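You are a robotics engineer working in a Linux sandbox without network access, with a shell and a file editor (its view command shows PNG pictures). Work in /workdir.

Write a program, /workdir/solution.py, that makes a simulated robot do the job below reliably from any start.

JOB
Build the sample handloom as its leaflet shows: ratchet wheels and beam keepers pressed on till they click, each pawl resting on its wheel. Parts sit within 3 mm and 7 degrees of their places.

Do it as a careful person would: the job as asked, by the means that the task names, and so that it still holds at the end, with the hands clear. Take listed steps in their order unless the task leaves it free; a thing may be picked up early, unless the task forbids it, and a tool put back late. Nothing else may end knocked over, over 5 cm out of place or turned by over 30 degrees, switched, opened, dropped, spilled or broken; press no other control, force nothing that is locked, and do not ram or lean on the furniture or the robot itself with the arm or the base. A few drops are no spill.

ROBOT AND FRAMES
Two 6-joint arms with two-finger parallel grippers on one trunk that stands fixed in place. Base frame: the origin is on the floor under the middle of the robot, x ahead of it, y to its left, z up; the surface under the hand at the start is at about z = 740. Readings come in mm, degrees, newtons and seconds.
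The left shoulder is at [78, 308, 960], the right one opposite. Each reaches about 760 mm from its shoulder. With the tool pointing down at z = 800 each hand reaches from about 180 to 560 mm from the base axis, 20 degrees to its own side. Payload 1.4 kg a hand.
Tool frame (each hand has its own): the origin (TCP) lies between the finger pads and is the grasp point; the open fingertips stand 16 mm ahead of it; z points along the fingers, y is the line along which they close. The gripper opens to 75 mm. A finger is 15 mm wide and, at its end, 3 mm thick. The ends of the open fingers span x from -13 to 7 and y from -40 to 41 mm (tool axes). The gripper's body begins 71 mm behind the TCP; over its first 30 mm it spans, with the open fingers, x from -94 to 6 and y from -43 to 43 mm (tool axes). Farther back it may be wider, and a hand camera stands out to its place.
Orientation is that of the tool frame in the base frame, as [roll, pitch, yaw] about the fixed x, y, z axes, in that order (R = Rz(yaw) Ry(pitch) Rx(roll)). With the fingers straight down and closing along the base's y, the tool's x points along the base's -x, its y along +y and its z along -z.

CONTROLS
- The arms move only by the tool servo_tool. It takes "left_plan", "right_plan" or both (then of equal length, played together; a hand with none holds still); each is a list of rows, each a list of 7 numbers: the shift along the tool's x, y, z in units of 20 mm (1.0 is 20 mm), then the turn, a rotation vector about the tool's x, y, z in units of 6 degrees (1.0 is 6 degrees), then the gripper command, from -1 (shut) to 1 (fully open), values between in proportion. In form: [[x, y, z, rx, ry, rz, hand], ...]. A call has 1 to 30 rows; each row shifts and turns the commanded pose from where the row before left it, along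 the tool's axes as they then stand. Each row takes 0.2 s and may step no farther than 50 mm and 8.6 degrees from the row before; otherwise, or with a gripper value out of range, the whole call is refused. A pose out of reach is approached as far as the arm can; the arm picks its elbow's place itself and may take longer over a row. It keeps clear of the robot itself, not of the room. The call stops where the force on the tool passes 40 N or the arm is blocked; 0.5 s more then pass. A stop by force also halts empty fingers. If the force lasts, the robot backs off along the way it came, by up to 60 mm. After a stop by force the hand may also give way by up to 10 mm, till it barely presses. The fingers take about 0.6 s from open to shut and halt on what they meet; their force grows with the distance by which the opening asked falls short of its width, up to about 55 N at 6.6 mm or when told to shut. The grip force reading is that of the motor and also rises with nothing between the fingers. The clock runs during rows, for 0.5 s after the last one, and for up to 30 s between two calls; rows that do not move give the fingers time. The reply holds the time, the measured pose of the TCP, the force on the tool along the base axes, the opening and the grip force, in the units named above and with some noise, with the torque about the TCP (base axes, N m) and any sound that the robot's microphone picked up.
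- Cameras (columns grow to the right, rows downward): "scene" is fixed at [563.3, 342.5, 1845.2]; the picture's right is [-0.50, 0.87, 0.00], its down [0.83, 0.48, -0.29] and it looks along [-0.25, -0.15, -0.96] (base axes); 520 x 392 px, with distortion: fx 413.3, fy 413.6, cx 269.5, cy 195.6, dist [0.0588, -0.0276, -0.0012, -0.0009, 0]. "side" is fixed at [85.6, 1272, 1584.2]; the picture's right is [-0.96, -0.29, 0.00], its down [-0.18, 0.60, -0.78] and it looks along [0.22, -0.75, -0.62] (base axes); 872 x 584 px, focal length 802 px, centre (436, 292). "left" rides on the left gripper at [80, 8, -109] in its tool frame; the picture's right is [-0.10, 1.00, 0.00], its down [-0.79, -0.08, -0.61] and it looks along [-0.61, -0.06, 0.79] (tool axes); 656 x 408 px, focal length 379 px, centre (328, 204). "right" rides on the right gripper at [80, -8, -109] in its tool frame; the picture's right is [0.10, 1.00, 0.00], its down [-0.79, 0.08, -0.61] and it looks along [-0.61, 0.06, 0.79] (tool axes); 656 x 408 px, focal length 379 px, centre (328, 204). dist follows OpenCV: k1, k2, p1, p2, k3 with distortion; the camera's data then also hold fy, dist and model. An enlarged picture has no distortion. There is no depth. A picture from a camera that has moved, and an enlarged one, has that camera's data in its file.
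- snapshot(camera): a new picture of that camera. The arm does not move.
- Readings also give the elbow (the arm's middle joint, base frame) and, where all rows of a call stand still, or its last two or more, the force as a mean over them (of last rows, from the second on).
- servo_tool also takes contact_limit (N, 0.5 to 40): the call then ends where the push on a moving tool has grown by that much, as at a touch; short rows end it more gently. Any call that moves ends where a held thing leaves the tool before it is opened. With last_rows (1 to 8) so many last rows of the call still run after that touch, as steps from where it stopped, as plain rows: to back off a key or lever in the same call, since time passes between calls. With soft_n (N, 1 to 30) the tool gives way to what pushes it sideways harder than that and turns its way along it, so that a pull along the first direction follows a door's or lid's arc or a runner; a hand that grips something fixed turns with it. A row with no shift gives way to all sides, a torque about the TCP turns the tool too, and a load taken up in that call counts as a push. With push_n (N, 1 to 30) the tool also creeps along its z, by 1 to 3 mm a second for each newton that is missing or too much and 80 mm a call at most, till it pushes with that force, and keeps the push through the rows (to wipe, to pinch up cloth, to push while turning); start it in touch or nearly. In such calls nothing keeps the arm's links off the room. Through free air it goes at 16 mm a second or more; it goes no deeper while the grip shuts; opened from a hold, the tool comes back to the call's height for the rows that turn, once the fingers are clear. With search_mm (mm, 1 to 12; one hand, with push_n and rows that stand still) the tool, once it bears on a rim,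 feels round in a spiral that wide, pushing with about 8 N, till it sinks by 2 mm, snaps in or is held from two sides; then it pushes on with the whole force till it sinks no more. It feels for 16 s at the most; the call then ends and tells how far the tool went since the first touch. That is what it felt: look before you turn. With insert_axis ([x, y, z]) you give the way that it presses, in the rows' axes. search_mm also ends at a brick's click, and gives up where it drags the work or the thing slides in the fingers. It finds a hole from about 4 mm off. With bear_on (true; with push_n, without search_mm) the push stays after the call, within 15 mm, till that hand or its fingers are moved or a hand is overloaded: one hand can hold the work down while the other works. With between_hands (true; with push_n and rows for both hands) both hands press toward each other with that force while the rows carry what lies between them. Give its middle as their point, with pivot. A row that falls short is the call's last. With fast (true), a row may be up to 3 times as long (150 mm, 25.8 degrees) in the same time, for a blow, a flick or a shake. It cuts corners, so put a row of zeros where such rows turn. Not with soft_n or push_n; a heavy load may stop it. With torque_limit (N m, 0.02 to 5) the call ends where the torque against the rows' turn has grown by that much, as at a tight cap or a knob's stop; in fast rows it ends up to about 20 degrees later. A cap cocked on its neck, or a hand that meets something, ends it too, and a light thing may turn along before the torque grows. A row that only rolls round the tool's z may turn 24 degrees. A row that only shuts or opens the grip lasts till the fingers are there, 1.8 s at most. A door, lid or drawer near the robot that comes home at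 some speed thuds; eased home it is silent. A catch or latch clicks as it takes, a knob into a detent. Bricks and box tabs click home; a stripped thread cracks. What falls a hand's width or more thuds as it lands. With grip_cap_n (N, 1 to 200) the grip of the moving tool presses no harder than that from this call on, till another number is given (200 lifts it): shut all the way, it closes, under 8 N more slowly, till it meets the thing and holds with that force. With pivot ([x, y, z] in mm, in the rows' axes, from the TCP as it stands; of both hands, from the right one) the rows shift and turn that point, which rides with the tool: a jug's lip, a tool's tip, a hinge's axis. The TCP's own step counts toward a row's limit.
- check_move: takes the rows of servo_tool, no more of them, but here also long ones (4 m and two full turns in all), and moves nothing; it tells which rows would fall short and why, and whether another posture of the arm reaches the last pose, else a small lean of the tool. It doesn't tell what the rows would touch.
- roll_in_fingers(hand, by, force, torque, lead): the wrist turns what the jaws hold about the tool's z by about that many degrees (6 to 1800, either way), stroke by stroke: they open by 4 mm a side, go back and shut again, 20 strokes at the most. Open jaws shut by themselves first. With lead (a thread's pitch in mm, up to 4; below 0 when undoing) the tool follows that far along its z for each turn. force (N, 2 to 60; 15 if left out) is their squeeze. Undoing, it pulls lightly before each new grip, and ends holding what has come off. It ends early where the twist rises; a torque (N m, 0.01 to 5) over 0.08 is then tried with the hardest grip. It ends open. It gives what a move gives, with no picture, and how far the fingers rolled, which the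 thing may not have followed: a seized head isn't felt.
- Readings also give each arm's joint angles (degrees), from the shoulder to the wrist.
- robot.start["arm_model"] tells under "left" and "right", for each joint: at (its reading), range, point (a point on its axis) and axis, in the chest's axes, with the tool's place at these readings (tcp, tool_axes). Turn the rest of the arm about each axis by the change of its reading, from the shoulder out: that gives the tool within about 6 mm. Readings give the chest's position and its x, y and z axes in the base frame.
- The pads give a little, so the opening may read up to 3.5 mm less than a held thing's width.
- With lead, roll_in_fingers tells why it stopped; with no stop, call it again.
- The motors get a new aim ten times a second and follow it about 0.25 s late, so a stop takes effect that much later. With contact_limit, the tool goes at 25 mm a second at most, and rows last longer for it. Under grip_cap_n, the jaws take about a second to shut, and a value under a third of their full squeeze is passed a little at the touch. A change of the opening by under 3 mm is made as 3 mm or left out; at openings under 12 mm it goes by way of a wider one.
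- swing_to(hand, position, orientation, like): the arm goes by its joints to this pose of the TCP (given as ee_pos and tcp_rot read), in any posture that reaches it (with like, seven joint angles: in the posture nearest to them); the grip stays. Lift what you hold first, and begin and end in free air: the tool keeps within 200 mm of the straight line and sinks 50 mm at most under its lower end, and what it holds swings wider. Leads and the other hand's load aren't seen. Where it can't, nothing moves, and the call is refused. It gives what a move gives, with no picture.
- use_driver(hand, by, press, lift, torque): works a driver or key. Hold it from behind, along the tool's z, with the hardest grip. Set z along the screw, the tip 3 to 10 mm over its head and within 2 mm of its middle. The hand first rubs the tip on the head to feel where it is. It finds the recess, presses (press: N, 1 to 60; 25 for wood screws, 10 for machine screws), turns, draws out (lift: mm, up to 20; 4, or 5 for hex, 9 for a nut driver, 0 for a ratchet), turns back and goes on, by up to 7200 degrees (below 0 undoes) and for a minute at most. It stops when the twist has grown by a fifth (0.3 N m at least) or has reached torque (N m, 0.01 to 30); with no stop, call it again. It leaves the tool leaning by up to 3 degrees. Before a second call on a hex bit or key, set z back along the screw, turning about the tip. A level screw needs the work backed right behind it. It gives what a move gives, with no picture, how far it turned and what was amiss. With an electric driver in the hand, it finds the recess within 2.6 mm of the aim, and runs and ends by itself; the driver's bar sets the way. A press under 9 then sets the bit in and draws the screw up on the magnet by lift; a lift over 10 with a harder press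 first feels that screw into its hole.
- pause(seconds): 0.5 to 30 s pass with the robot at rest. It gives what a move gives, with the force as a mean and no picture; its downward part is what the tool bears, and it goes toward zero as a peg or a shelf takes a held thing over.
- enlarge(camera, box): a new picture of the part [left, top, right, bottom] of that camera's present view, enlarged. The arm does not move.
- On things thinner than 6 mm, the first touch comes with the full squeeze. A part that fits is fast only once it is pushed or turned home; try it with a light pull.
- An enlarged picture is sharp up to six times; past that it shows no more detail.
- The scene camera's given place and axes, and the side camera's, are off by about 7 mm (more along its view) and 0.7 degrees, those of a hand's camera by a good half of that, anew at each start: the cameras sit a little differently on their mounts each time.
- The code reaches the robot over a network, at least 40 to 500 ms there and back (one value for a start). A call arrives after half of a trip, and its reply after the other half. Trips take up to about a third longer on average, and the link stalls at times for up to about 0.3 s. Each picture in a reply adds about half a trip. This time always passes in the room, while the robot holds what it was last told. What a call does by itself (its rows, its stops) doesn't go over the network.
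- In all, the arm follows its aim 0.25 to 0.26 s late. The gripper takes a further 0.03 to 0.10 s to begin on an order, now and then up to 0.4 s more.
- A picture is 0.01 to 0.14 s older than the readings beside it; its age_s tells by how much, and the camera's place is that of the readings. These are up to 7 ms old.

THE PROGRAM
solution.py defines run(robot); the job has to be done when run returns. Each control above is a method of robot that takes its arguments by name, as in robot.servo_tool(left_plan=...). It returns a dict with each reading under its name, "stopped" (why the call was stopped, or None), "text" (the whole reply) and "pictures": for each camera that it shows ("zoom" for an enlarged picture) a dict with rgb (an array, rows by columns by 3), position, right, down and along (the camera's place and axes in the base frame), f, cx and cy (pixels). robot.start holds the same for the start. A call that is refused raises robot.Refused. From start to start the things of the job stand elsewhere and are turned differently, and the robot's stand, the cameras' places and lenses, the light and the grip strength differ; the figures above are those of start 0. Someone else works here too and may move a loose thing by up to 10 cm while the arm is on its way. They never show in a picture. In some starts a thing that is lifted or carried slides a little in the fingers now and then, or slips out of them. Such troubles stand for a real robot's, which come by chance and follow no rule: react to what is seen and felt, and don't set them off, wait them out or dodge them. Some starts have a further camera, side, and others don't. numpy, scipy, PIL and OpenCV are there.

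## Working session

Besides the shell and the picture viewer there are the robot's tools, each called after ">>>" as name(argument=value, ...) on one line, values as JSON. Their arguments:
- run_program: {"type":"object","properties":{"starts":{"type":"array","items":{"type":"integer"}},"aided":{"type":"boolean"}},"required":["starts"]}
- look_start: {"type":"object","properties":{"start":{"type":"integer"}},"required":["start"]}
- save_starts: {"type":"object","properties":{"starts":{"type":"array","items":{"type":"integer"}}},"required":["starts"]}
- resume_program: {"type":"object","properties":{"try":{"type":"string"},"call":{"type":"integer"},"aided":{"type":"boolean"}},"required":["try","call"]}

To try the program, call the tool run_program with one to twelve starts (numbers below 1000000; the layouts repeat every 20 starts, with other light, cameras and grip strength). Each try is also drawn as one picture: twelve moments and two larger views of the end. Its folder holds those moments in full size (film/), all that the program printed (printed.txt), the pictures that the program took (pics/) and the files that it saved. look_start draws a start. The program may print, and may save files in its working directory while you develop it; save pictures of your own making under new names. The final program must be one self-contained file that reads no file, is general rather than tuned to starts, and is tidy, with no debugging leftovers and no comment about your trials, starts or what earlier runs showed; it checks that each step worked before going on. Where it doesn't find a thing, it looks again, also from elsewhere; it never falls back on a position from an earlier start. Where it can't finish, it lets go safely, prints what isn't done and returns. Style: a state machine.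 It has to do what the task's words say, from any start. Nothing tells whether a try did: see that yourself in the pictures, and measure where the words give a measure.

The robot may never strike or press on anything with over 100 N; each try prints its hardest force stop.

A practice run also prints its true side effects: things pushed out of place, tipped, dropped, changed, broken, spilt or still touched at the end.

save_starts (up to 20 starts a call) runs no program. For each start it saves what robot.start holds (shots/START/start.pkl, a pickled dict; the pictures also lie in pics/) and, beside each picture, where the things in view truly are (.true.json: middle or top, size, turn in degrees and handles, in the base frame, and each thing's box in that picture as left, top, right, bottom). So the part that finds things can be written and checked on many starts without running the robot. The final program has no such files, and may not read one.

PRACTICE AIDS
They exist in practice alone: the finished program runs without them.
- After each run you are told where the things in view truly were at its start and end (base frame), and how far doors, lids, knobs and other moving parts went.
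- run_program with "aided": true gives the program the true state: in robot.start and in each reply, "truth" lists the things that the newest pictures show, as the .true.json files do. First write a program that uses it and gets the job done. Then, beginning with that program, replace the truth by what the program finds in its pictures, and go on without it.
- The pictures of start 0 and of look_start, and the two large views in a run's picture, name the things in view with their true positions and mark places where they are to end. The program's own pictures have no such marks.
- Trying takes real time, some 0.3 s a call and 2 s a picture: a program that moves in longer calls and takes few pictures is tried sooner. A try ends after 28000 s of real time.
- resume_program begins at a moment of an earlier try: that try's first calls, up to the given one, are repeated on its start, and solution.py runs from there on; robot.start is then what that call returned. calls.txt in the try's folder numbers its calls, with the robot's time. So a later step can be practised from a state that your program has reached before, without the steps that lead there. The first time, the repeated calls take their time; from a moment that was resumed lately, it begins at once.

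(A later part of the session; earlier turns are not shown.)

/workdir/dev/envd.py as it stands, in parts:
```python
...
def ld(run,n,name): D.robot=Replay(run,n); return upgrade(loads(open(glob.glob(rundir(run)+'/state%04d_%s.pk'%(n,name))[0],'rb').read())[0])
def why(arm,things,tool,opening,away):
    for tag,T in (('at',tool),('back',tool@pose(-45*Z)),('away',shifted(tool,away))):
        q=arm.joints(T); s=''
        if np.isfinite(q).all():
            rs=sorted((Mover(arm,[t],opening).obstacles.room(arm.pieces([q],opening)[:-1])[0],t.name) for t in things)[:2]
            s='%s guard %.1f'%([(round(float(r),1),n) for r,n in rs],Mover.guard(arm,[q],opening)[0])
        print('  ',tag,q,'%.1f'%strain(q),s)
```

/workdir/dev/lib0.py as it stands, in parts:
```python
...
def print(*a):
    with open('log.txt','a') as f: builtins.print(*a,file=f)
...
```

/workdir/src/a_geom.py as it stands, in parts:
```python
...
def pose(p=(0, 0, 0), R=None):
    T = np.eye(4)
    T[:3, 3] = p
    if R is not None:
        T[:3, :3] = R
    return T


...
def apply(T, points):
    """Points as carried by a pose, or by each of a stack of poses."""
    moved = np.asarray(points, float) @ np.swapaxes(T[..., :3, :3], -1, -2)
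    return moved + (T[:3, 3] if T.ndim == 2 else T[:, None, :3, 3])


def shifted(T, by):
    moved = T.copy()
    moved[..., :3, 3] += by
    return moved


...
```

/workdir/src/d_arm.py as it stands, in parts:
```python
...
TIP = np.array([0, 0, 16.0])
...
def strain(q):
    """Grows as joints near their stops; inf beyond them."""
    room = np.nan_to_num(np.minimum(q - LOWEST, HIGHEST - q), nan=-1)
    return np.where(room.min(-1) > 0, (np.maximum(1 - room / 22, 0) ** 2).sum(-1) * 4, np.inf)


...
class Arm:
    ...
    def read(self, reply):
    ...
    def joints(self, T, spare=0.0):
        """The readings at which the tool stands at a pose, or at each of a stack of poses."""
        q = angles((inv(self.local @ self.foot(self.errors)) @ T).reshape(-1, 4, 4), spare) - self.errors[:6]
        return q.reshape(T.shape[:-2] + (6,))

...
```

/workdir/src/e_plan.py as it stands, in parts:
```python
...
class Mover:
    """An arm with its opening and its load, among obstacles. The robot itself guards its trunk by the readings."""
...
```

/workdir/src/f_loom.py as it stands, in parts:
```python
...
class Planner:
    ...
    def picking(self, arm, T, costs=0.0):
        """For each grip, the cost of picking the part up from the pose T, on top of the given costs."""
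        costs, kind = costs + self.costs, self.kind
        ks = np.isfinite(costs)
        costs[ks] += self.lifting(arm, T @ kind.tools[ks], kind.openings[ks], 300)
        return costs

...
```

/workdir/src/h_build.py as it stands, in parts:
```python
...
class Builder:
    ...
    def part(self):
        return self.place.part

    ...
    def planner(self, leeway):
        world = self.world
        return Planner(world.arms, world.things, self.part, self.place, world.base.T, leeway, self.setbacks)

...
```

```bash
cd /workdir && for s in 98 100 101 102 103 105 107 108 110 111 114 116; do echo "-- $s"; grep -E "INJECT|SETBACK|EXAMINE|END" runs/052_start$s/log.txt | grep -v "SETBACK injected" | sed -E 's/ +/ /g; s/SETBACK //; s/there is no way.*/NOWAY/; s/EXAMINE/EX/; s/from \[[^]]*\] //; s/\(np.float64\(//' | cut -c1-110 | grep -v "^0 INJECT" | tr '\n' ';' | cut -c1-1500; echo; done
```

```text
-- 98
320 INJECTED rail [425.8 311.1 881.5] up [-0. -0. 1.];345 the rail is not in the fingers as it was;388 EX ('0.24', 'from', array([263.6, 697.9, 749.1]), 'to', array([253.2, 697.1, 741.8]), 'up', [-0.03, 0.05, ;396 EX ('0.68', 'from', array([221.2, 567.8, 745.5]), 'to', array([220.8, 554.4, 755.2]), 'up', [-0.01, 0.26, ;404 EX ('0.62', 'from', array([224.8, 603.8, 750.5]), 'to', array([213. , 554.5, 754.2]), 'up', [0.0, -0.04, 1;421 the fingers missed the rail;439 EX ('0.53', 'from', array([217. , 559.3, 755. ]), 'to', array([221.5, 554. , 743.9]), 'up', [0.01, 0.26, 0;447 EX ('0.57', 'from', array([280.1, 558.2, 745.5]), 'to', array([278.2, 550.6, 731.2]), 'up', [0.0, -0.21, 0;455 EX ('0.57', 'from', array([ 86.8, 614.3, 740. ]), 'to', array([ 90.8, 583.1, 761.9]), 'up', [0.12, 0.53, 0;480 EX ('0.90', 'from', array([455.8, 664.6, 740. ]), 'to', array([455.9, 664. , 751.6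]), 'up', [-0.12, 0.01, ;1125 the rail does not go in with this grip;1750 the rail does not go in with this grip;1790 the left arm was stopped: stopped in row 6 (left hand): the held thing left the tool; the commanded pose ;1808 EX ('0.92', 'from', array([346.4, 393.6, 767. ]), 'to', array([345.9, 394.6, 765.9]), 'up', [-0.01, -1.0,;1808 NOWAY;1808 END clock 2149 real 2325;

-- 100
47 INJECTED plain side [436.6 180.6 782.2] up [-0. -0. 1.];71 the plain side is not in the fingers as it was;72 the right arm was stopped: stopped in row 1 (left hand): the held thing left the tool; the commanded pose i;93 EX ('0.89', 'from', array([462.1, 204.7, 756.4]), 'to', array([443.1, 182.1, 772.4]), 'up', [0.01, -0.97, -;93 NOWAY;109 EX ('0.80', 'from', array([443.1, 182.1, 772.4]), 'to', array([442.9, 182.1, 772.7]), 'up', [0.01, -0.97, ;109 NOWAY;125 EX ('0.72', 'from', array([442.9, 182.1, 772.7]), 'to', array([443.2, 182. , 771.9]), 'up', [0.01, -0.97, ;125 NOWAY;125 END clock 291 real 776;

-- 101
512 INJECTED cloth beam [361. -63.9 811.3] up [-0. 0. 1.];531 EX ('0.81', 'from', array([361.5, -67.8, 771.9]), 'to', array([359.3, -68.9, 771.2]), 'up', [-0.01, -0.48,;591 INJECTED warp beam [ 364.7 -125.9 804.6] up [-0. 0. 1.];611 EX ('0.84', 'from', array([ 366.2, -131.2, 771.9]), 'to', array([ 365.8, -132.5, 771.5]), 'up', [-0.0, 0.4;1039 the keeper is not where it was;1055 EX ('0.19', 'from', array([ 417.7, -279.3, 767. ]), 'to', array([ 407.6, -263.3, 780.4]), 'up', [-0.68, 0;1063 EX ('0.90', 'from', array([ 527. , -273.4, 762.3]), 'to', array([ 524.8, -272.2, 762.4]), 'up', [-0.0, 0.;1413 INJECTED heddle [427.2 224.6 886.2] up [-0. -0. 1.];1433 EX ('0.88', 'from', array([420.6, 224.6, 762. ]), 'to', array([429.4, 224. , 760.7]), 'up', [0.0, 0.01, 1;1605 END clock 2396 real 2485;

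-- 102
44 INJECTED plain side [435.1 562.8 781.7] up [-0. -0. 1.];726 INJECTED wheel [ 459.4 -135.5 886.8] up [0.5 0.3 0.8];746 EX ('0.90', 'from', array([ 447.9, -125. , 752.5]), 'to', array([ 448.1, -125.4, 753.5]), 'up', [0.0, -0.0;1007 the keeper is not where it was;1023 EX ('0.27', 'from', array([ 511.6, -325.5, 767. ]), 'to', array([ 505.3, -343.1, 743.7]), 'up', [0.99, -0;1031 EX ('0.92', 'from', array([ 620.1, -327.8, 762.2]), 'to', array([ 619.1, -327.6, 762.1]), 'up', [0.0, 0.0;1052 INJECTED keeper [ 596.8 -279.4 807.1] up [-0. -0. 1.];1073 EX ('0.38', 'from', array([ 619.3, -327. , 762.3]), 'to', array([ 621.7, -325.1, 760.9]), 'up', [0.03, -0;1081 EX ('0.93', 'from', array([ 590.9, -199.2, 762.3]), 'to', array([ 584.1, -207. , 753.6]), 'up', [-0.0, 1.;1417 INJECTED heddle [470.5 381.9 809.3] up [-0. -0. 1.];1437 EX ('0.80', 'from', array([463. , 380.4, 748.9]), 'to', array([430.3, 378.1, 746.1]), 'up', [0.01, -0.0, ;1516 INJECTED shuttle [ 470.9 -232.8 792.4] up [-0. -0. 1.];1537 EX ('0.77', 'from', array([ 473.4, -232.2, 754.6]), 'to', array([ 469.7, -240.9, 754.9]), 'up', [0.02, -0;1652 END clock 2434 real 2479;

-- 103
356 INJECTED rail [320. 618. 786.5] up [-0. -0. 1.];376 EX ('0.93', 'from', array([323.7, 619.4, 749.1]), 'to', array([321. , 616.1, 767.5]), 'up', [-0.01, 1.0, -;469 INJECTED rail [319.4 577.8 884.8] up [-0. -0. 1.];491 EX ('0.95', 'from', array([322.6, 587.6, 750.5]), 'to', array([319.7, 583.8, 767.2]), 'up', [0.0, 1.0, 0.1;491 NOWAY;507 EX ('0.86', 'from', array([319.5, 584. , 767.2]), 'to', array([319.6, 583.6, 767.6]), 'up', [0.0, 1.0, 0.1;507 NOWAY;523 EX ('0.78', 'from', array([319.7, 583.7, 767.6]), 'to', array([319.6, 583.7, 767.6]), 'up', [0.0, 1.0, 0.0;523 NOWAY;539 EX ('0.71', 'from', array([320. , 583.7, 767.6]), 'to', array([319.7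, 583.7, 767.3]), 'up', [0.0, 0.99, 0.;539 NOWAY;555 EX ('0.64', 'from', array([319.5, 584.1, 767.3]), 'to', array([319.6, 583.6, 767.7]), 'up', [0.0, 1.0, 0.1;563 EX ('0.62', 'from', array([323.4, 589.4, 750.5]), 'to', array([319.7, 583.7, 767.4]), 'up', [0.0, 1.0, 0.0;571 EX ('0.64', 'from', array([320.2, 585.1, 745.5]), 'to', array([319.6, 583.8, 767.5]), 'up', [0.0, 1.0, 0.0;571 NOWAY;571 END clock 944 real 1512;

-- 105
164 INJECTED pinned side [429.3 700.5 783.6] up [-0. -0. 1.];185 EX ('0.86', 'from', array([433.8, 704.3, 748.7]), 'to', array([429.4, 705. , 749. ]), 'up', [-0.0, 0.01, 1;252 INJECTED post [315.9 531.7 789.2] up [-0. 0. 1.];272 EX ('0.89', 'from', array([318.5, 533.5, 749.1]), 'to', array([393.6, 596. , 804.3]), 'up', [-0.0, -0.96, ;272 NOWAY;288 EX ('0.81', 'from', array([393.6, 596.7, 804.3]), 'to', array([393.9, 596.2, 804.6]), 'up', [-0.01, -0.97,;288 NOWAY;304 EX ('0.73', 'from', array([393.9, 596.4, 804.6]), 'to', array([393.8, 596. , 804.7]), 'up', [-0.01, -0.97,;304 NOWAY;320 EX ('0.64', 'from', array([393.8, 596.2, 804.7]), 'to', array([393.7, 595.9, 804.5]), 'up', [-0.01, -0.97,;328 EX ('0.65', 'from', array([339.6, 546.8, 745.5]), 'to', array([316.5, 523.4, 775.6]), 'up', [0.01, -0.97, ;336 EX ('0.65', 'from', array([296.9, 509.4, 757.5]), 'to', array([393.9, 595.9, 804.8]), 'up', [-0.01, -0.97,;395 END clock 786 real 1548;

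-- 107
801 the keeper is not where it was;819 EX ('0.30', 'from', array([ 232.9, -167.3, 767. ]), 'to', array([ 230.5, -180.2, 778. ]), 'up', [-0.05, 0.;827 EX ('0.93', 'from', array([208.2, -80. , 752.8]), 'to', array([209. , -80.8, 753.2]), 'up', [-0.01, 1.0, 0;969 EX ('0.93', 'from', array([ 301.3, -178.1, 767. ]), 'to', array([ 301.1, -177.9, 767.3]), 'up', [-0.0, -0.;1519 END clock 2121 real 2264;

-- 108
327 INJECTED rail [250.4 183.7 849.5] up [0. 0. 1.];347 EX ('0.42', 'from', array([250.7, 184. , 849.3]), 'to', array([254.8, 184.3, 827.9]), 'up', [-0.0, -0.51, ;355 EX ('0.51', 'from', array([256.4, 184. , 762. ]), 'to', array([267.2, 182.1, 766.5]), 'up', [-0.0, 0.19, 0;363 EX ('0.96', 'from', array([264.1, 209.8, 762. ]), 'to', array([253.3, 184.2, 791.6]), 'up', [-0.01, 0.0, 1;496 INJECTED warp beam [ 359.3 -103.1 805.4] up [-0. 0. 1.];515 EX ('0.88', 'from', array([ 363. , -105.2, 772. ]), 'to', array([ 362.4, -105.6, 771.2]), 'up', [-0.0, -0.;761 INJECTED keeper [ 252.7 -248.6 808.7] up [-0. -0. 1.];781 EX ('0.92', 'from', array([ 254.4, -248. , 767.1]), 'to', array([ 255. , -248.1, 767.1]), 'up', [0.0, 0.02;939 the keeper is not where it was;955 EX ('0.26', 'from', array([ 396.8, -257.8, 766.9]), 'to', array([ 395.4, -250.9, 765.9]), 'up', [0.39, 0.0;963 EX ('0.94', 'from', array([ 554.6, -264.3, 747.3]), 'to', array([ 554.1, -263.3, 747.6]), 'up', [-0.0, -1.;1085 INJECTED keeper [ 458.6 -229.7 809.1] up [-0.1 -0. 1. ];1105 EX ('0.89', 'from', array([ 463.8, -255. , 767. ]), 'to', array([ 459.9, -229.2, 762.6]), 'up', [0.0, 0.0;1221 the pawl is not where it was;1237 EX ('-0.06', 'from', array([ 368.5, -203.6, 751. ]), 'to', array([ 368.6, -203.4, 751.8]), 'up', [-0.03, ;1245 EX ('0.96', 'from', array([ 281.8, -205. , 750.5]), 'to', array([ 282.4, -205.3, 751.1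]), 'up', [-0.0, 0.;1415 INJECTED heddle [348.1 415.7 789.9] up [-0. -0. 1.];1435 EX ('0.92', 'from', array([3

-- 110
47 INJECTED plain side [390. 680. 850.6] up [0. 0.1 1. ];67 EX ('0.18', 'from', array([392.7, 682.6, 854.8]), 'to', array([335.4, 661.6, 910.3]), 'up', [-0.95, 0.2, 0.;75 EX ('0.81', 'from', array([400.1, 693.2, 746. ]), 'to', array([398. , 690.9, 779.5]), 'up', [-0.01, -0.95, ;75 NOWAY;91 EX ('0.74', 'from', array([398. , 690.9, 779.5]), 'to', array([398. , 690.9, 779. ]), 'up', [-0.0, -0.95, -;91 NOWAY;107 EX ('0.65', 'from', array([398. , 690.9, 779. ]), 'to', array([397.7, 690.7, 779.7]), 'up', [-0.0, -0.95, ;115 EX ('0.67', 'from', array([401.5, 700.1, 746. ]), 'to', array([397.6, 690.8, 778.9]), 'up', [0.01, -0.95, ;123 EX ('0.64', 'from', array([402. , 772.7, 751.5]), 'to', array([397.7, 690.8, 779.4]), 'up', [0.0, -0.95, -;123 NOWAY;139 EX ('0.58', 'from', array([397.6, 690.8, 778.9]), 'to', array([397.8, 690.6, 780. ]), 'up', [-0.0, -0.95, ;147 EX ('0.59', 'from', array([405. , 698.9, 746. ]), 'to', array([397.6, 690.9, 778.8]), 'up', [0.01, -0.95, ;155 EX ('0.53', 'from', array([400.5, 767.9, 764.7]), 'to', array([397.9, 690.9, 779.1]), 'up', [-0.0, -0.95, ;179 EX ('-0.10', 'from', array([222.1, 301.8, 768. ]), 'to', array([237.8, 312.3, 825.4]), 'up', [-0.47, 0.53,;187 EX ('0.35', 'from', array([343.3, 460.7, 745.5]), 'to', array([307.9, 454.3, 885.4]), 'up', [-0.17, 0.02, ;195 EX ('-0.27', 'from', array([219.8, 378.7, 768. ]), 'to', array([305. , 427.9, 770.2]), 'up', [-0.26, 0.97,;203 EX ('0.22', 'from', array([362.3, 466.6, 768. ]), 'to', array([358.5, 455.3, 74

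-- 111
255 INJECTED post [466.6 264.9 787.5] up [-0. 0. 1.];275 EX ('0.45', 'from', array([467. , 265.9, 788.7]), 'to', array([447.3, 257.7, 762.8]), 'up', [-0.01, -0.01,;283 EX ('0.92', 'from', array([461.3, 262.8, 762. ]), 'to', array([467.4, 266.6, 761.9]), 'up', [0.01, -0.01, ;467 INJECTED post [536.5 539.6 815.5] up [0. 0.1 1. ];493 the post is not where it was;509 EX ('0.45', 'from', array([356.8, 606.9, 761.2]), 'to', array([431.6, 572.6, 825.9]), 'up', [0.58, 0.48, -;517 EX ('0.85', 'from', array([351.9, 590.2, 769.8]), 'to', array([353. , 598.8, 755. ]), 'up', [-0.08, -0.95,;874 INJECTED cloth beam [476.5 -2.9 807. ] up [-0. 0. 1.];893 EX ('0.81', 'from', array([478.4, -4.7, 771.6]), 'to', array([476.4, -3.9, 771.6]), 'up', [-0.0, 0.16, 0.9;1385 the keeper is not where it was;1404 EX ('0.29', 'from', array([ 515.2, -219. , 767. ]), 'to', array([ 508.9, -207.8, 780.1]), 'up', [-0.77, 0;1412 EX ('0.95', 'from', array([ 626.9, -227.7, 762.3]), 'to', array([ 625.3, -228.3, 762.8]), 'up', [0.0, 0.0;1526 the keeper is not where it was;1545 EX ('0.24', 'from', array([ 587.2, -213.9, 767.1]), 'to', array([ 584.2, -211.1, 766.5]), 'up', [-0.02, 0;1553 EX ('0.43', 'from', array([ 434.4, -212.4, 779.7]), 'to', array([ 442.6, -211.5, 766.3]), 'up', [-0.01, 0;1561 EX ('0.29', 'from', array([ 575.1, -218.9, 783.4]), 'to', array([ 574.6, -220.4, 783.2]), 'up', [0.05, -0;1587 EX ('0.95', 'from', array([ 350.2, -112.7, 752.8]), 'to', array([ 349.9, -112.2, 753.6]), 'up', [0.01, 1.;2375 the 

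-- 114
216 the pinned side is not where it was;232 EX ('0.83', 'from', array([412., 670., 749.]), 'to', array([412.2, 672.7, 749. ]), 'up', [-0.0, 0.13, 0.99;248 INJECTED pinned side [407. 667.4 781.7] up [-0. 0.1 1. ];367 the post is not where it was;385 EX ('0.93', 'from', array([292.9, 456.5, 749. ]), 'to', array([295.6, 458. , 748.3]), 'up', [-0.0, 0.0, 1.;399 INJECTED post [293.6 454.9 789.7] up [-0. 0. 1.];419 EX ('0.57', 'from', array([295.2, 457.1, 748.3]), 'to', array([383.2, 499. , 806.9]), 'up', [-0.24, -0.92,;427 EX ('0.34', 'from', array([204.7, 418. , 750. ]), 'to', array([179. , 538.7, 753.2]), 'up', [-0.38, -0.92,;435 EX ('0.58', 'from', array([372.1, 512.2, 757.5]), 'to', array([383. , 499.1, 806.8]), 'up', [-0.25, -0.92,;462 EX ('0.34', 'from', array([295.1, -1.3, 745.5]), 'to', array([305.9, 4.2, 750.1]), 'up', [0.13, 0.07, 0.99;470 EX ('0.46', 'from', array([410.6, -48.2, 757.5]), 'to', array([489.3, -42.8, 748.6]), 'up', [-1.0, -0.08, ;478 EX ('0.51', 'from', array([ 202.6, -155.4, 750. ]), 'to', array([ 191.9, -260.9, 762.7]), 'up', [-0.98, -0;486 EX ('0.39', 'from', array([352.7, 1.3, 745.5]), 'to', array([346. , -0.5, 744.8]), 'up', [-0.01, 0.03, 1.0;523 EX ('0.60', 'from', array([179. , 418.9, 752. ]), 'to', array([204.6, 404.6, 758. ]), 'up', [0.99, -0.16, ;532 EX ('0.54', 'from', array([190.1, 416.7, 740. ]), 'to', array([177.9, 491.9, 820.4]), 'up', [-0.94, -0.34,;540 EX ('0.42', 'from', array([204. , 273.1, 752. ]), 'to', array([208. , 278.8, 756.2]), 'u

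-- 116
108 INJECTED plain side [419. 240.4 822.4] up [-0. 0. 1.];129 EX ('-0.02', 'from', array([428.3, 239.6, 830. ]), 'to', array([463.6, 237.7, 897. ]), 'up', [0.86, 0.49, ;137 EX ('0.94', 'from', array([415.9, 249.3, 768. ]), 'to', array([419.4, 247.8, 766.8]), 'up', [0.0, -1.0, 0.;214 INJECTED pinned side [470.4 372.7 882.1] up [ 0. -0.1 1. ];234 EX ('0.87', 'from', array([479.8, 368. , 746.4]), 'to', array([480.2, 365.1, 743.9]), 'up', [0.0, 0.88, 0.;234 NOWAY;250 EX ('0.76', 'from', array([480.2, 365.1, 743.9]), 'to', array([479.8, 365.1, 744.4]), 'up', [0.0, 0.88, 0.;250 NOWAY;266 EX ('0.69', 'from', array([479.8, 365.1, 744.4]), 'to', array([479.8, 365.1, 744.4]), 'up', [-0.0, 0.88, 0;274 EX ('0.05', 'from', array([364.9, 322.6, 740. ]), 'to', array([374.4, 293. , 725.5]), 'up', [0.07, -0.14, ;282 EX ('0.21', 'from', array([362.4, 276.7, 748. ]), 'to', array([326.9, 301.5, 877. ]), 'up', [-0.2, 0.01, -;282 NOWAY;298 EX ('0.60', 'from', array([479.8, 365.1, 744.4]), 'to', array([479.9, 365.1, 744. ]), 'up', [0.0, 0.88, 0.;306 EX ('0.28', 'from', array([362.5, 276.7, 748. ]), 'to', array([362.3, 287.5, 753.8]), 'up', [0.1, -0.11, 0;314 EX ('-0.08', 'from', array([359.3, 321.9, 740. ]), 'to', array([390.9, 352.5, 810.6]), 'up', [-0.09, 0.73,;339 EX ('0.35', 'from', array([229.9, 329.7, 740. ]), 'to', array([197. , 306.4, 872.6]), 'up', [-0.19, 0.0, -;347 EX ('0.36', 'from', array([222.8, 104.9, 740. ]), 'to', array([222.4, 130.3, 872.7]), 'up', [0.43, -0.04, ;355 EX ('0.32', '
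```

```bash
cd /workdir && ls runs/052_start100/film | tail -4; python3 - <<'E'
import cv2,glob,numpy as np
ims=[]
for s in (100,110,116,103,105,114):
    f=sorted(glob.glob('runs/052_start%d/z_id*.jpg'%s))
    im=cv2.imread(f[{100:0,110:0,116:1,103:1,105:1,114:-1}[s]]); im=cv2.resize(im,None,fx=.85,fy=.85)
    cv2.putText(im,str(s),(5,25),0,.8,(255,255,0),2); ims.append(im)
W=max(i.shape[1] for i in ims)
cv2.imwrite('v/a.png',np.vstack([np.pad(i,((0,0),(0,W-i.shape[1]),(0,0))) for i in ims]))
E
```

```text
08_169s.png
09_188s.png
10_266s.png
11_292s.png
```

View /workdir/v/a.png

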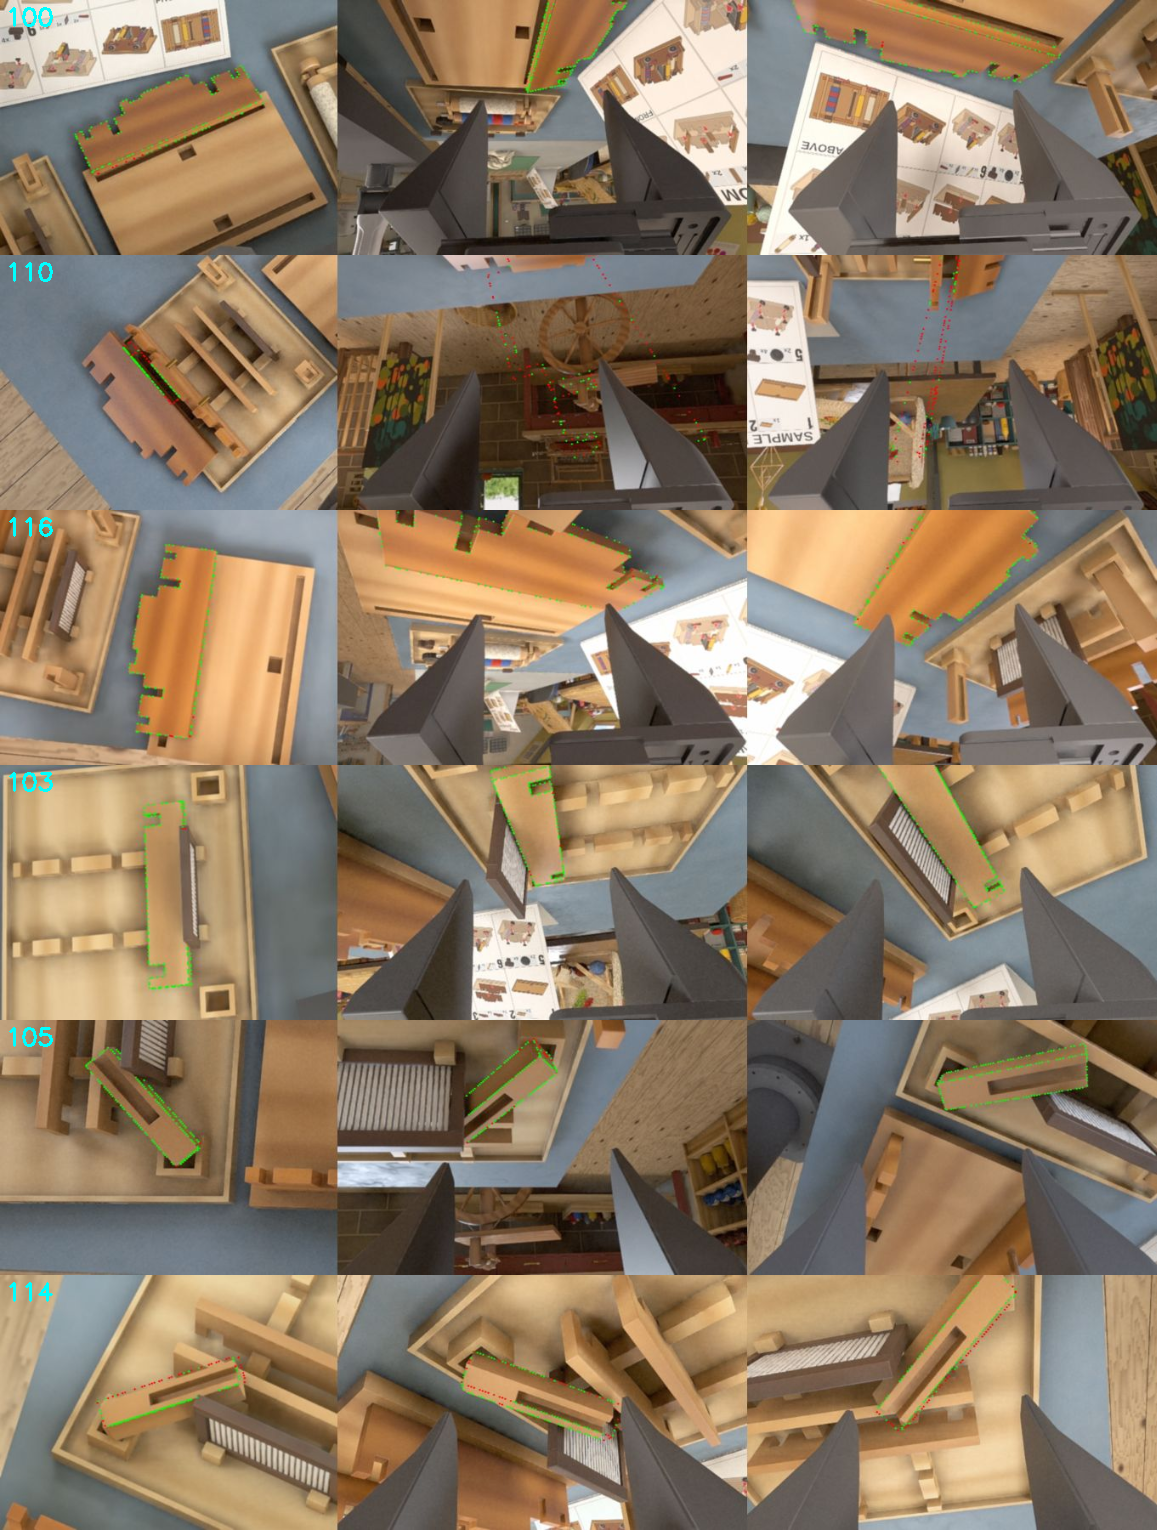

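```bash
cd /workdir && sed -n 14,56p src/b_models.py; cat > dev/t.py <<'E'
exec(open('/workdir/dev/envd.py').read())
for r,n in ((100,93),(110,75),(116,234),(103,491),(105,272),(98,1808),(114,869)):
    b=ld('052_start%d'%r,n,'plan'); p=b.planner(3.0); k=p.kind
    print(r,b.part.name,apply(b.part.T,b.part.shape.middle),[(a.name,'place',int(np.isfinite(p.last_costs[a]).sum()),'pick',int(np.isfinite(p.picking(a,b.part.T)).sum())) for a in p.arms],len(k.tools))
    for a in p.arms:
        T=b.part.T@k.tools; qs=[a.joints(x) for x in (T,T@pose(-45*Z),shifted(T,45*Z))]
        c=sum(strain(q) for q in qs); ks=np.flatnonzero(np.isfinite(c))
        if not len(ks): continue
        room=Mover(a,p.things,np.tile(k.openings[ks],3)).room(np.vstack([q[ks] for q in qs]),8.).reshape(3,-1).min(0)
        j=ks[room.argmax()]; print(' ',a.name,len(ks),'best room %.1f'%room.max(),'tip',apply(k.tools[j],TIP),k.widths[j])
        if room.max()<1: why(a,p.things,T[j],k.openings[j],45*Z)
E
python3 dev/t.py 2>&1 | cut -c1-220
```

```text
    [0] * 6, tint(-0.38, -0.88, 0.42, 0.42, 0.10), tint(-0.29, -0.70, 0.42, 0.38, 0.10),
    tint(-0.54, -1.25, 0.28, 0.70, 0.15), tint(-0.29, -0.52, 0.45, 0.55, 0.14),
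    tint(-0.04, -0.08, 0.45, 0.30, 0.12), tint(-0.92, -1.35, 0.55, 0.50, 0.18),
    tint(-0.28, -2.10, 0.03, 0.90, 0.20), tint(-0.09, -0.22, 0.50, 0.28, 0.10),
    tint(0.35, 0.85, 0.55, 0.45, 0.14), tint(-1.30, -1.45, 0.70, 0.55, 0.22), [0] * 6])
SHADES = {WHITE: 1, GREY: -1, BROWN: -1}

ORIGIN = (0, 0, 0)


def mirrored(make):
    return [make(s) for s in (-1, 1)]


def base_shape():
    """The origin is the middle of the top; x runs along the grooves."""
    deep = (-14, 0)
    solids = [box((-150, 150), (-95, 95), (-22, -19.5), ANY, seen=False), box((-160, 160), (-105, 105), (-19.5, -14), WOOD),
              box((-160, 160), (-53.5, 53.5), deep, WOOD)]
    for s in (-1, 1):
        solids += [box((-160, 160), (s * 91.5, s * 105), deep, WOOD), box((-160, 160), (s * 74.5, s * 78.5), deep, WOOD)]
        solids += mirrored(lambda t: box((t * 145.5, t * 160), (s * 78.5, s * 91.5), deep, WOOD))
        solids += mirrored(lambda t: box((t * 12.5, t * 160), (s * 53.5, s * 74.5), deep, WOOD))
    return Shape(solids)


def comb(xs, half, lows, highs, colour):
    return [box(xs[i:i + 2], (-half, half), zs, colour) for i, zs in enumerate(zip(lows, highs))]


def side_shape(pinned):
    xs = [-145, -133.6, -122.4, -91.6, -78.4, -60, -46.5, -23.5, 60, 78.4, 91.6, 122.4, 133.6, 145]
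    tops = [80, 62, 80, 48.6, 80, 105, 97, 105, 80, 48.6, 80, 62, 80]
    pins = mirrored(lambda s: rod((s * 42, 0, 83.7), Y, (-25.5, -6), 3.8, METAL)) if pinned else []
    return Shape(comb(xs, 6, [0] * 13, tops, SIDE) + pins)


def beam_shape(yarn):
    """x runs from the steel stub to the knob."""
    core = [((-110, -94.8), 4, METAL), ((-94.8, 92.6), 6, WOOD), ((-77.5, 77.5), 15, WOOD), ((92.6, 107.6), 16.9, WOOD)]
    return Shape([rod(ORIGIN, X, *piece) for piece in core + yarn])


100 plain side [493.7 181.7 758.7] [('left', 'place', 37, 'pick', 0), ('right', 'place', 3, 'pick', 0)] 62
110 plain side [397.7 740.7 762.8] [('left', 'place', 46, 'pick', 0), ('right', 'place', 0, 'pick', 0)] 62
116 pinned side [480.4 314.2 760.2] [('left', 'place', 19, 'pick', 2), ('right', 'place', 0, 'pick', 0)] 56
  left 13 best room 8.0 tip [-107.   -3.   73.] 30.8
  right 16 best room -31.2 tip [ 0.  0. 77.] 12.0
   at [ 47.7  87.7  29.1   9.8  35.  110.8] 4.2 [(-14.5, 'plain side'), (5.0, 'base')] guard 16.0
   back [ 45.   72.7  55.2   0.1  37.3 113. ] 3.0 [(-14.5, 'plain side'), (16.0, 'base')] guard 16.0
   away [ 47.7  80.9  32.8  13.   35.1 110.9] 3.4 [(16.0, 'base'), (16.0, 'cloth beam')] guard 16.0
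103 rail [316.1 562.2 769.4] [('left', 'place', 108, 'pick', 0), ('right', 'place', 8, 'pick', 0)] 144
  left 14 best room -4.4 tip [-55.   -2.5  22. ] 44
   at [ 75.9  31.8 126.2  22.9 -29.4  90. ] 0.0 [(-4.4, 'heddle'), (1.6, 'frame tray')] guard 16.0
   back [ 80.   25.9 123.2  34.2 -29.   85.2] 0.0 [(7.5, 'heddle'), (16.0, 'base')] guard 16.0
   away [ 75.8  23.9 124.5  32.5 -29.4  90.1] 0.0 [(-4.4, 'heddle'), (16.0, 'base')] guard 16.0
105 post [355.  559.7 789.9] [('left', 'place', 9, 'pick', 0), ('right', 'place', 0, 'pick', 0)] 68
  left 6 best room -4.7 tip [ 0.  0. 40.] 24
   at [ 39.6  33.8 100.   32.4   1.5   4.4] 0.0 [(-4.7, 'heddle'), (6.5, 'rail')] guard 16.0
   back [39.4 27.3 99.5 39.5  1.5  4.6] 0.0 [(4.3, 'heddle'), (16.0, 'base')] guard 16.0
   away [39.5 29.5 95.6 41.1  1.5  4.5] 0.0 [(-0.0, 'heddle'), (16.0, 'base')] guard 16.0
98 rail [367.8 392.5 765.9] [('left', 'place', 72, 'pick', 2), ('right', 'place', 0, 'pick', 0)] 144
  left 9 best room 2.0 tip [-55.    2.5  22. ] 44
114 post [334.2 479.5 796.1] [('left', 'place', 23, 'pick', 0), ('right', 'place', 0, 'pick', 0)] 68
  left 11 best room -4.0 tip [ 0.  0. 40.] 24
   at [ 60.2  58.3  93.1  66.6 -71.7 -60.9] 0.7 [(-4.0, 'rail'), (-2.2, 'rail')] guard 16.0
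   back [ 66.8  62.5  84.8  85.2 -66.8 -76. ] 3.5 [(9.0, 'rail'), (9.8, 'table')] guard 16.0
   away [ 60.   51.1  94.5  72.1 -71.8 -60.4] 1.1 [(16.0, 'base'), (16.0, 'cloth beam')] guard 16.0
```

```bash
cd /workdir && awk '$1>=320 && $1<=560' runs/052_start98/log.txt | grep -vE "^[0-9]+ +(L|B[0-9])|GUESSES|fit .* cam \[ ?-?0\. +-?0\. +-?0\.\] 0.0" | cut -c1-210 | sed -E 's/ +/ /g' | head -70
```

```text
320 SETBACK INJECTED rail [425.8 311.1 881.5] up [-0. -0. 1.]
322 SETBACK injected
322 == recover rail clock 467 real 580
329 == weigh rail clock 471 real 590
330 fit 72 sc 186 cam [0.3 0.9 0.1] 0.3 | fittings tray 0.91/129 [ 0.4 -0.5 0. ] 0.1 | base 0.96/53 [-0.7 -0.4 -0. ] 0.1 | frame tray 0.92/156 | pinned side 0.96/160 | post 1.00/49 | rail 0.44/101 [-0.1
331 fit 73 sc 187 cam [0.1 0. 0.1] 0.0 | fittings tray 0.94/129 [-0. 0. 0.] 0.0 | base 0.98/53 [ 0. 0. -0.] 0.0 | frame tray 0.92/156 | pinned side 0.95/161 | post 1.00/49 | rail 0.51/88 [ 2.7 -0.2 
331 == plan rail clock 471 real 598
331 PLAN rail 0.0 [('left', 'place')]
331 == carry rail clock 471 real 599
333 fit 74 sc 94 cam [ 0.3 0.9 -2.1] 0.4 | fittings tray 0.55/159 [-0.4 -1.4 0. ] 0.4 | base 0.15/95 [ 1.2 -2.1 -0. ] 0.2 | frame tray 0.52/163 | pinned side 0.05/159 | post 0.21/163 | rail 0.45/96 [ 1
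333 fit 75 W sc 142 cam [-0.2 2.1 2.5] 1.0 | fittings tray 0.94/156 [0.5 0.6 0. ] 0.4 | base 0.14/91 [-1.2 -0.6 -0. ] 0.9 | frame tray 0.85/160 | pinned side 0.17/158 | post 0.32/163 | rail 0.44/95 [-1.
334 == insert rail clock 484 real 615
342 fit 76 sc 212 cam [-1.4 2.2 -2.8] 0.6 | fittings tray 0.83/289 [-1.9 -3.1 0. ] 1.1 | base 0.22/295 [ 0.6 -0.5 -0. ] 0.8 | frame tray 0.85/95 | plain side 0.19/237 | pinned side 0.29/362 | post 0.21
342 fit 77 W sc 227 cam [-0.1 0.4 0.3] 0.0 | fittings tray 0.83/287 [-0.1 0.2 0. ] 0.2 | base 0.23/270 [ 0.2 -0.3 -0. ] 0.2 | frame tray 0.84/75 | plain side 0.19/244 | pinned side 0.23/359 | post 0.1
345 fit 78 sc 217 cam [ 0.2 -3.1 1.7] 0.4 | fittings tray 0.84/294 [-0.1 -2.3 0. ] 0.4 | base 0.27/262 [ 1.7 -0.4 -0. ] 0.3 | frame tray 0.84/75 | plain side 0.17/237 | pinned side 0.22/367 | post 0.17
345 fit 79 W sc 227 cam [-0.2 2.6 -1. ] 0.2 | fittings tray 0.84/293 [0.2 2.6 0. ] 0.2 | base 0.25/265 [ 0. -0.3 -0. ] 0.2 | frame tray 0.84/76 | plain side 0.17/239 | pinned side 0.24/363 | post 0.12/9
345 SETBACK the rail is not in the fingers as it was
345 == recover rail clock 490 real 670
354 == weigh rail clock 504 real 705
355 fit 88 sc 117 cam [-0.2 -4.3 1.7] 0.5 | fittings tray 0.91/158 [ 0.8 -1. 0. ] 0.4 | base 0.90/50 [0.5 0. 0. ] 0.2 | pinned side 0.17/29 | post 0.95/20 | post 0.84/160 | rail 0.45/89 [ 3.2 -5.8 0
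356 fit 89 sc 117 cam [0. 0. 0.2] 0.1 | fittings tray 0.91/159 [0. 0. 0.] 0.0 | base 0.88/48 [0. 0.2 0. ] 0.1 | pinned side 0.20/30 | post 0.95/19 | post 0.84/159 | rail 0.42/90 [ 5. -0. 0.8] 19.3 
357 fit 90 sc 116 cam [-0.2 -0.4 0.4] 0.1 | fittings tray 0.91/158 [0.2 0.1 0. ] 0.0 | base 0.84/50 [-0. 0.3 0. ] 0.0 | pinned side 0.27/30 | post 0.58/19 | post 0.84/159 | rail 0.43/90 [10.9 -0.7 -3
357 == put_back rail clock 504 real 717
357 == put_down rail clock 504 real 717
361 fit 91 sc 56 cam [-0.2 0.9 1.5] 0.1 | frame tray 0.91/157 [ 0.3 -0.6 0. ] 0.0 | rail 0.44/66 [-0.2 0.6 1.3] 0.4 0.4s
372 == search rail clock 538 real 744
384 fit 100 sc 139 cam [-0.2 0.6 -1.3] 0.4 | base 0.97/140 [-0.5 -0.3 0. ] 0.2 | frame tray 0.83/153 [0.6 0.1 0. ] 0.0 | plain side 0.98/47 | pinned side 0.57/47 | post 0.58/111 1.4s
387 fit 101 sc 51 cam [-0.2 0.3 -0. ] 0.3 | frame tray 0.92/163 [-0.7 -0.1 0. ] 0.1 0.4s
388 ident 47s [(57, 138), (44, 121), (21, 142)]
388 EXAMINE ('0.24', 'from', array([263.6, 697.9, 749.1]), 'to', array([253.2, 697.1, 741.8]), 'up', [-0.03, 0.05, 1.0])
392 fit 102 sc 127 cam [-0.5 -0.4 0.9] 0.3 | fittings tray 0.95/19 [-0.2 -0.7 0. ] 0.1 | base 0.98/133 [-0.5 0.3 0. ] 0.2 | frame tray 0.81/162 | plain side 0.91/100 | pinned side 0.61/33 | post 0.93
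395 fit 103 sc 50 cam [-0.2 0.1 0.4] 0.2 | frame tray 0.88/163 [-1. -0.4 0. ] 0.1 0.1s
396 ident 27s [(94, 144), (137, 139), (82, 143)]
396 EXAMINE ('0.68', 'from', array([221.2, 567.8, 745.5]), 'to', array([220.8, 554.4, 755.2]), 'up', [-0.01, 0.26, 0.97])
400 fit 104 sc 154 cam [-0.5 -0.2 0.2] 0.3 | base 0.79/117 [-0.4 -0.2 0. ] 0.1 | frame tray 0.80/162 [0.8 0.4 0. ] 0.1 | plain side 0.96/158 | pinned side 0.38/52 | post 0.62/120 0.5s
403 fit 105 sc 50 cam [-0.2 -0.1 0.4] 0.3 | frame tray 0.83/165 [-1. -0.1 0. ] 0.0 0.2s
404 ident 32s [(133, 138), (74, 140), (51, 134)]
404 EXAMINE ('0.62', 'from', array([224.8, 603.8, 750.5]), 'to', array([213. , 554.5, 754.2]), 'up', [0.0, -0.04, 1.0])
404 == plan rail clock 619 real 919
404 PLAN rail 1.9 [('left', 'place')]
404 == spot rail clock 619 real 919
407 fit 106 sc 101 cam [0.5 1.1 0.4] 0.3 | rail 0.72/161 [-0.8 -0.3 -0. ] 1.1 | base 1.00/45 [-0.5 -0.8 0. ] 0.2 | frame tray 0.86/159 1.1s
410 fit 107 sc 99 cam [-0.1 -0.4 -0.1] 0.2 | rail 0.66/163 [-2.8 4.8 0. ] 0.3 | base 1.00/47 [-0.1 0.1 0. ] 0.0 | frame tray 0.86/162 1.0s
413 fit 108 sc 93 cam [ 0.2 0.2 -0.3] 0.1 | rail 0.66/163 [-0.8 -0.5 0. ] 1.2 | base 1.00/31 [0.1 0. 0. ] 0.0 | frame tray 0.86/155 0.7s
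413 == grasp rail clock 643 real 933
421 SETBACK the fingers missed the rail
421 == recover rail clock 652 real 936
426 == search rail clock 658 real 938
435 fit 112 sc 136 cam [-0.3 -0.5 0.8] 0.1 | fittings tray 0.83/35 [ 0.2 -0.3 0. ] 0.0 | base 0.91/102 [-0.6 0.1 0. ] 0.3 | frame tray 0.76/162 | plain side 0.82/157 | pinned side 0.41/112 | post 0.7
438 fit 113 sc 131 cam [-0.3 0.5 0.1] 0.4 | base 0.99/146 [ 0.2 -0.5 0. ] 0.2 | frame tray 0.84/162 [-0.5 -0.1 0. ] 0.2 | plain side 0.86/83 | pinned side 0.56/62 1.3s
439 ident 84s [(104, 145), (118, 125), (45, 142)]
439 EXAMINE ('0.53', 'from', array([217. , 559.3, 755. ]), 'to', array([221.5, 554. , 743.9]), 'up', [0.01, 0.26, 0.97])
443 fit 114 sc 189 cam [ 0.3 -0.6 0.9] 0.1 | base 0.86/118 [-0.3 0.4 0. ] 0.1 | frame tray 0.85/162 [0.3 0.2 0. ] 0.1 | plain side 0.96/163 | pinned side 0.54/144 | post 0.97/33 | post 0.63/100 1.2s
446 fit 115 sc 156 cam [ 0.4 -0.2 1.5] 0.2 | base 0.99/156 [ 0.2 -0. 0. ] 0.1 | frame tray 0.69/161 [-0.2 0.1 0. ] 0.0 | plain side 0.93/160 | pinned side 0.88/17 | post 0.92/60 1.0s
447 ident 43s [(77, 139), (100, 101), (106, 106)]
447 EXAMINE ('0.57', 'from', array([280.1, 558.2, 745.5]), 'to', array([278.2, 550.6, 731.2]), 'up', [0.0, -0.21, 0.98])
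451 fit 116 sc 115 cam [-0.2 -0.5 0. ] 0.2 | base 0.95/147 [-0.1 -0.1 0. ] 0.2 | frame tray 0.87/159 [0.3 0.1 0. ] 0.1 | plain side 0.94/69 | pinned side 0.21/67 0.4s
454 fit 117 sc 49 cam [ 0.7 -0.5 0.2] 0.1 | frame tray 0.95/151 [-1.2 -0.1 0. ] 0.2 0.3s
455 ident 35s [(27, 138), (134, 141), (104, 144)]
455 EXAMINE ('0.57', 'from', array([ 86.8, 614.3, 740. ]), 'to', array([ 90.8, 583.1, 761.9]), 'up', [0.12, 0.53, 0.84])
476 fit 118 sc 49 cam [-0.3 -0.5 -0.2] 0.1 | frame tray 0.89/160 [ 0.9 -0.2 0. ] 0.2 0.4s
479 fit 119 sc 51 cam [-0.1 0.2 -1.2] 0.1 | frame tray 0.94/156 [-0.2 -0.5 0. ] 0.1 0.4s
480 ident 58s [(110, 143), (135, 136), (132, 134)]
480 EXAMINE ('0.90', 'from', array([455.8, 664.6, 740. ]), 'to', array([455.9, 664. , 751.6]), 'up', [-0.12, 0.01, 0.99])
480 == plan rail clock 774 real 1324
480 PLAN rail 1.4 [('left', 'place')]
480 == spot rail clock 774 real 1324
483 fit 120 sc 63 cam [-0. -0.4 -0.6] 0.0 | rail 1.00/163 [0.5 1. 0. ] 0.4 | frame tray 1.00/3 [-0.3 0.2 0. ] 0.0 0.6s
486 fit 121 sc 55 cam [-0. 0.2 0.4] 0.0 | rail 0.91/164 [0.2 0.4 0. ] 0.4 | frame tray 1.00/7 [ 0.2 -0. 0. ] 0.0 0.5s
486 == grasp rail clock 794 real 1331
```

```bash
cd /workdir && cat dev/mv.py | head -20; ls runs/052_start98/z_id*
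```

```text
# mv.py COLS WIDTH start:glob ... (files of the last run given in env R) -> v/a.png
import sys,glob,cv2,numpy as np,os
R=os.environ.get('R'); cols,w=int(sys.argv[1]),int(sys.argv[2]); ims=[]
for a in sys.argv[3:]:
    s,g=a.split(':'); g='f*_%s.jpg'%g if g.isdigit() else 'z_id%04d.jpg'%int(g[1:]) if g[0]=='i' else g
    f=sorted(glob.glob('/workdir/runs/%s_start%s/%s'%(R,s,g)))[-1]; im=cv2.imread(f)
    if im.shape[1]==656: im=im[::-1,::-1]
    im=cv2.resize(im,(w,w*im.shape[0]//im.shape[1]),interpolation=cv2.INTER_AREA); cv2.putText(im,a,(3,16),0,.6,(0,255,255),2); ims.append(im)
H=max(i.shape[0] for i in ims); ims=[np.pad(i,((0,H-i.shape[0]),(0,0),(0,0))) for i in ims]
while len(ims)%cols: ims.append(np.zeros_like(ims[0]))
cv2.imwrite('/workdir/v/a.png',np.vstack([np.hstack(ims[i:i+cols]) for i in range(0,len(ims),cols)]))
runs/052_start98/z_id0388.jpg
runs/052_start98/z_id0396.jpg
runs/052_start98/z_id0404.jpg
runs/052_start98/z_id0439.jpg
runs/052_start98/z_id0447.jpg
runs/052_start98/z_id0455.jpg
runs/052_start98/z_id0480.jpg
runs/052_start98/z_id1808.jpg
```

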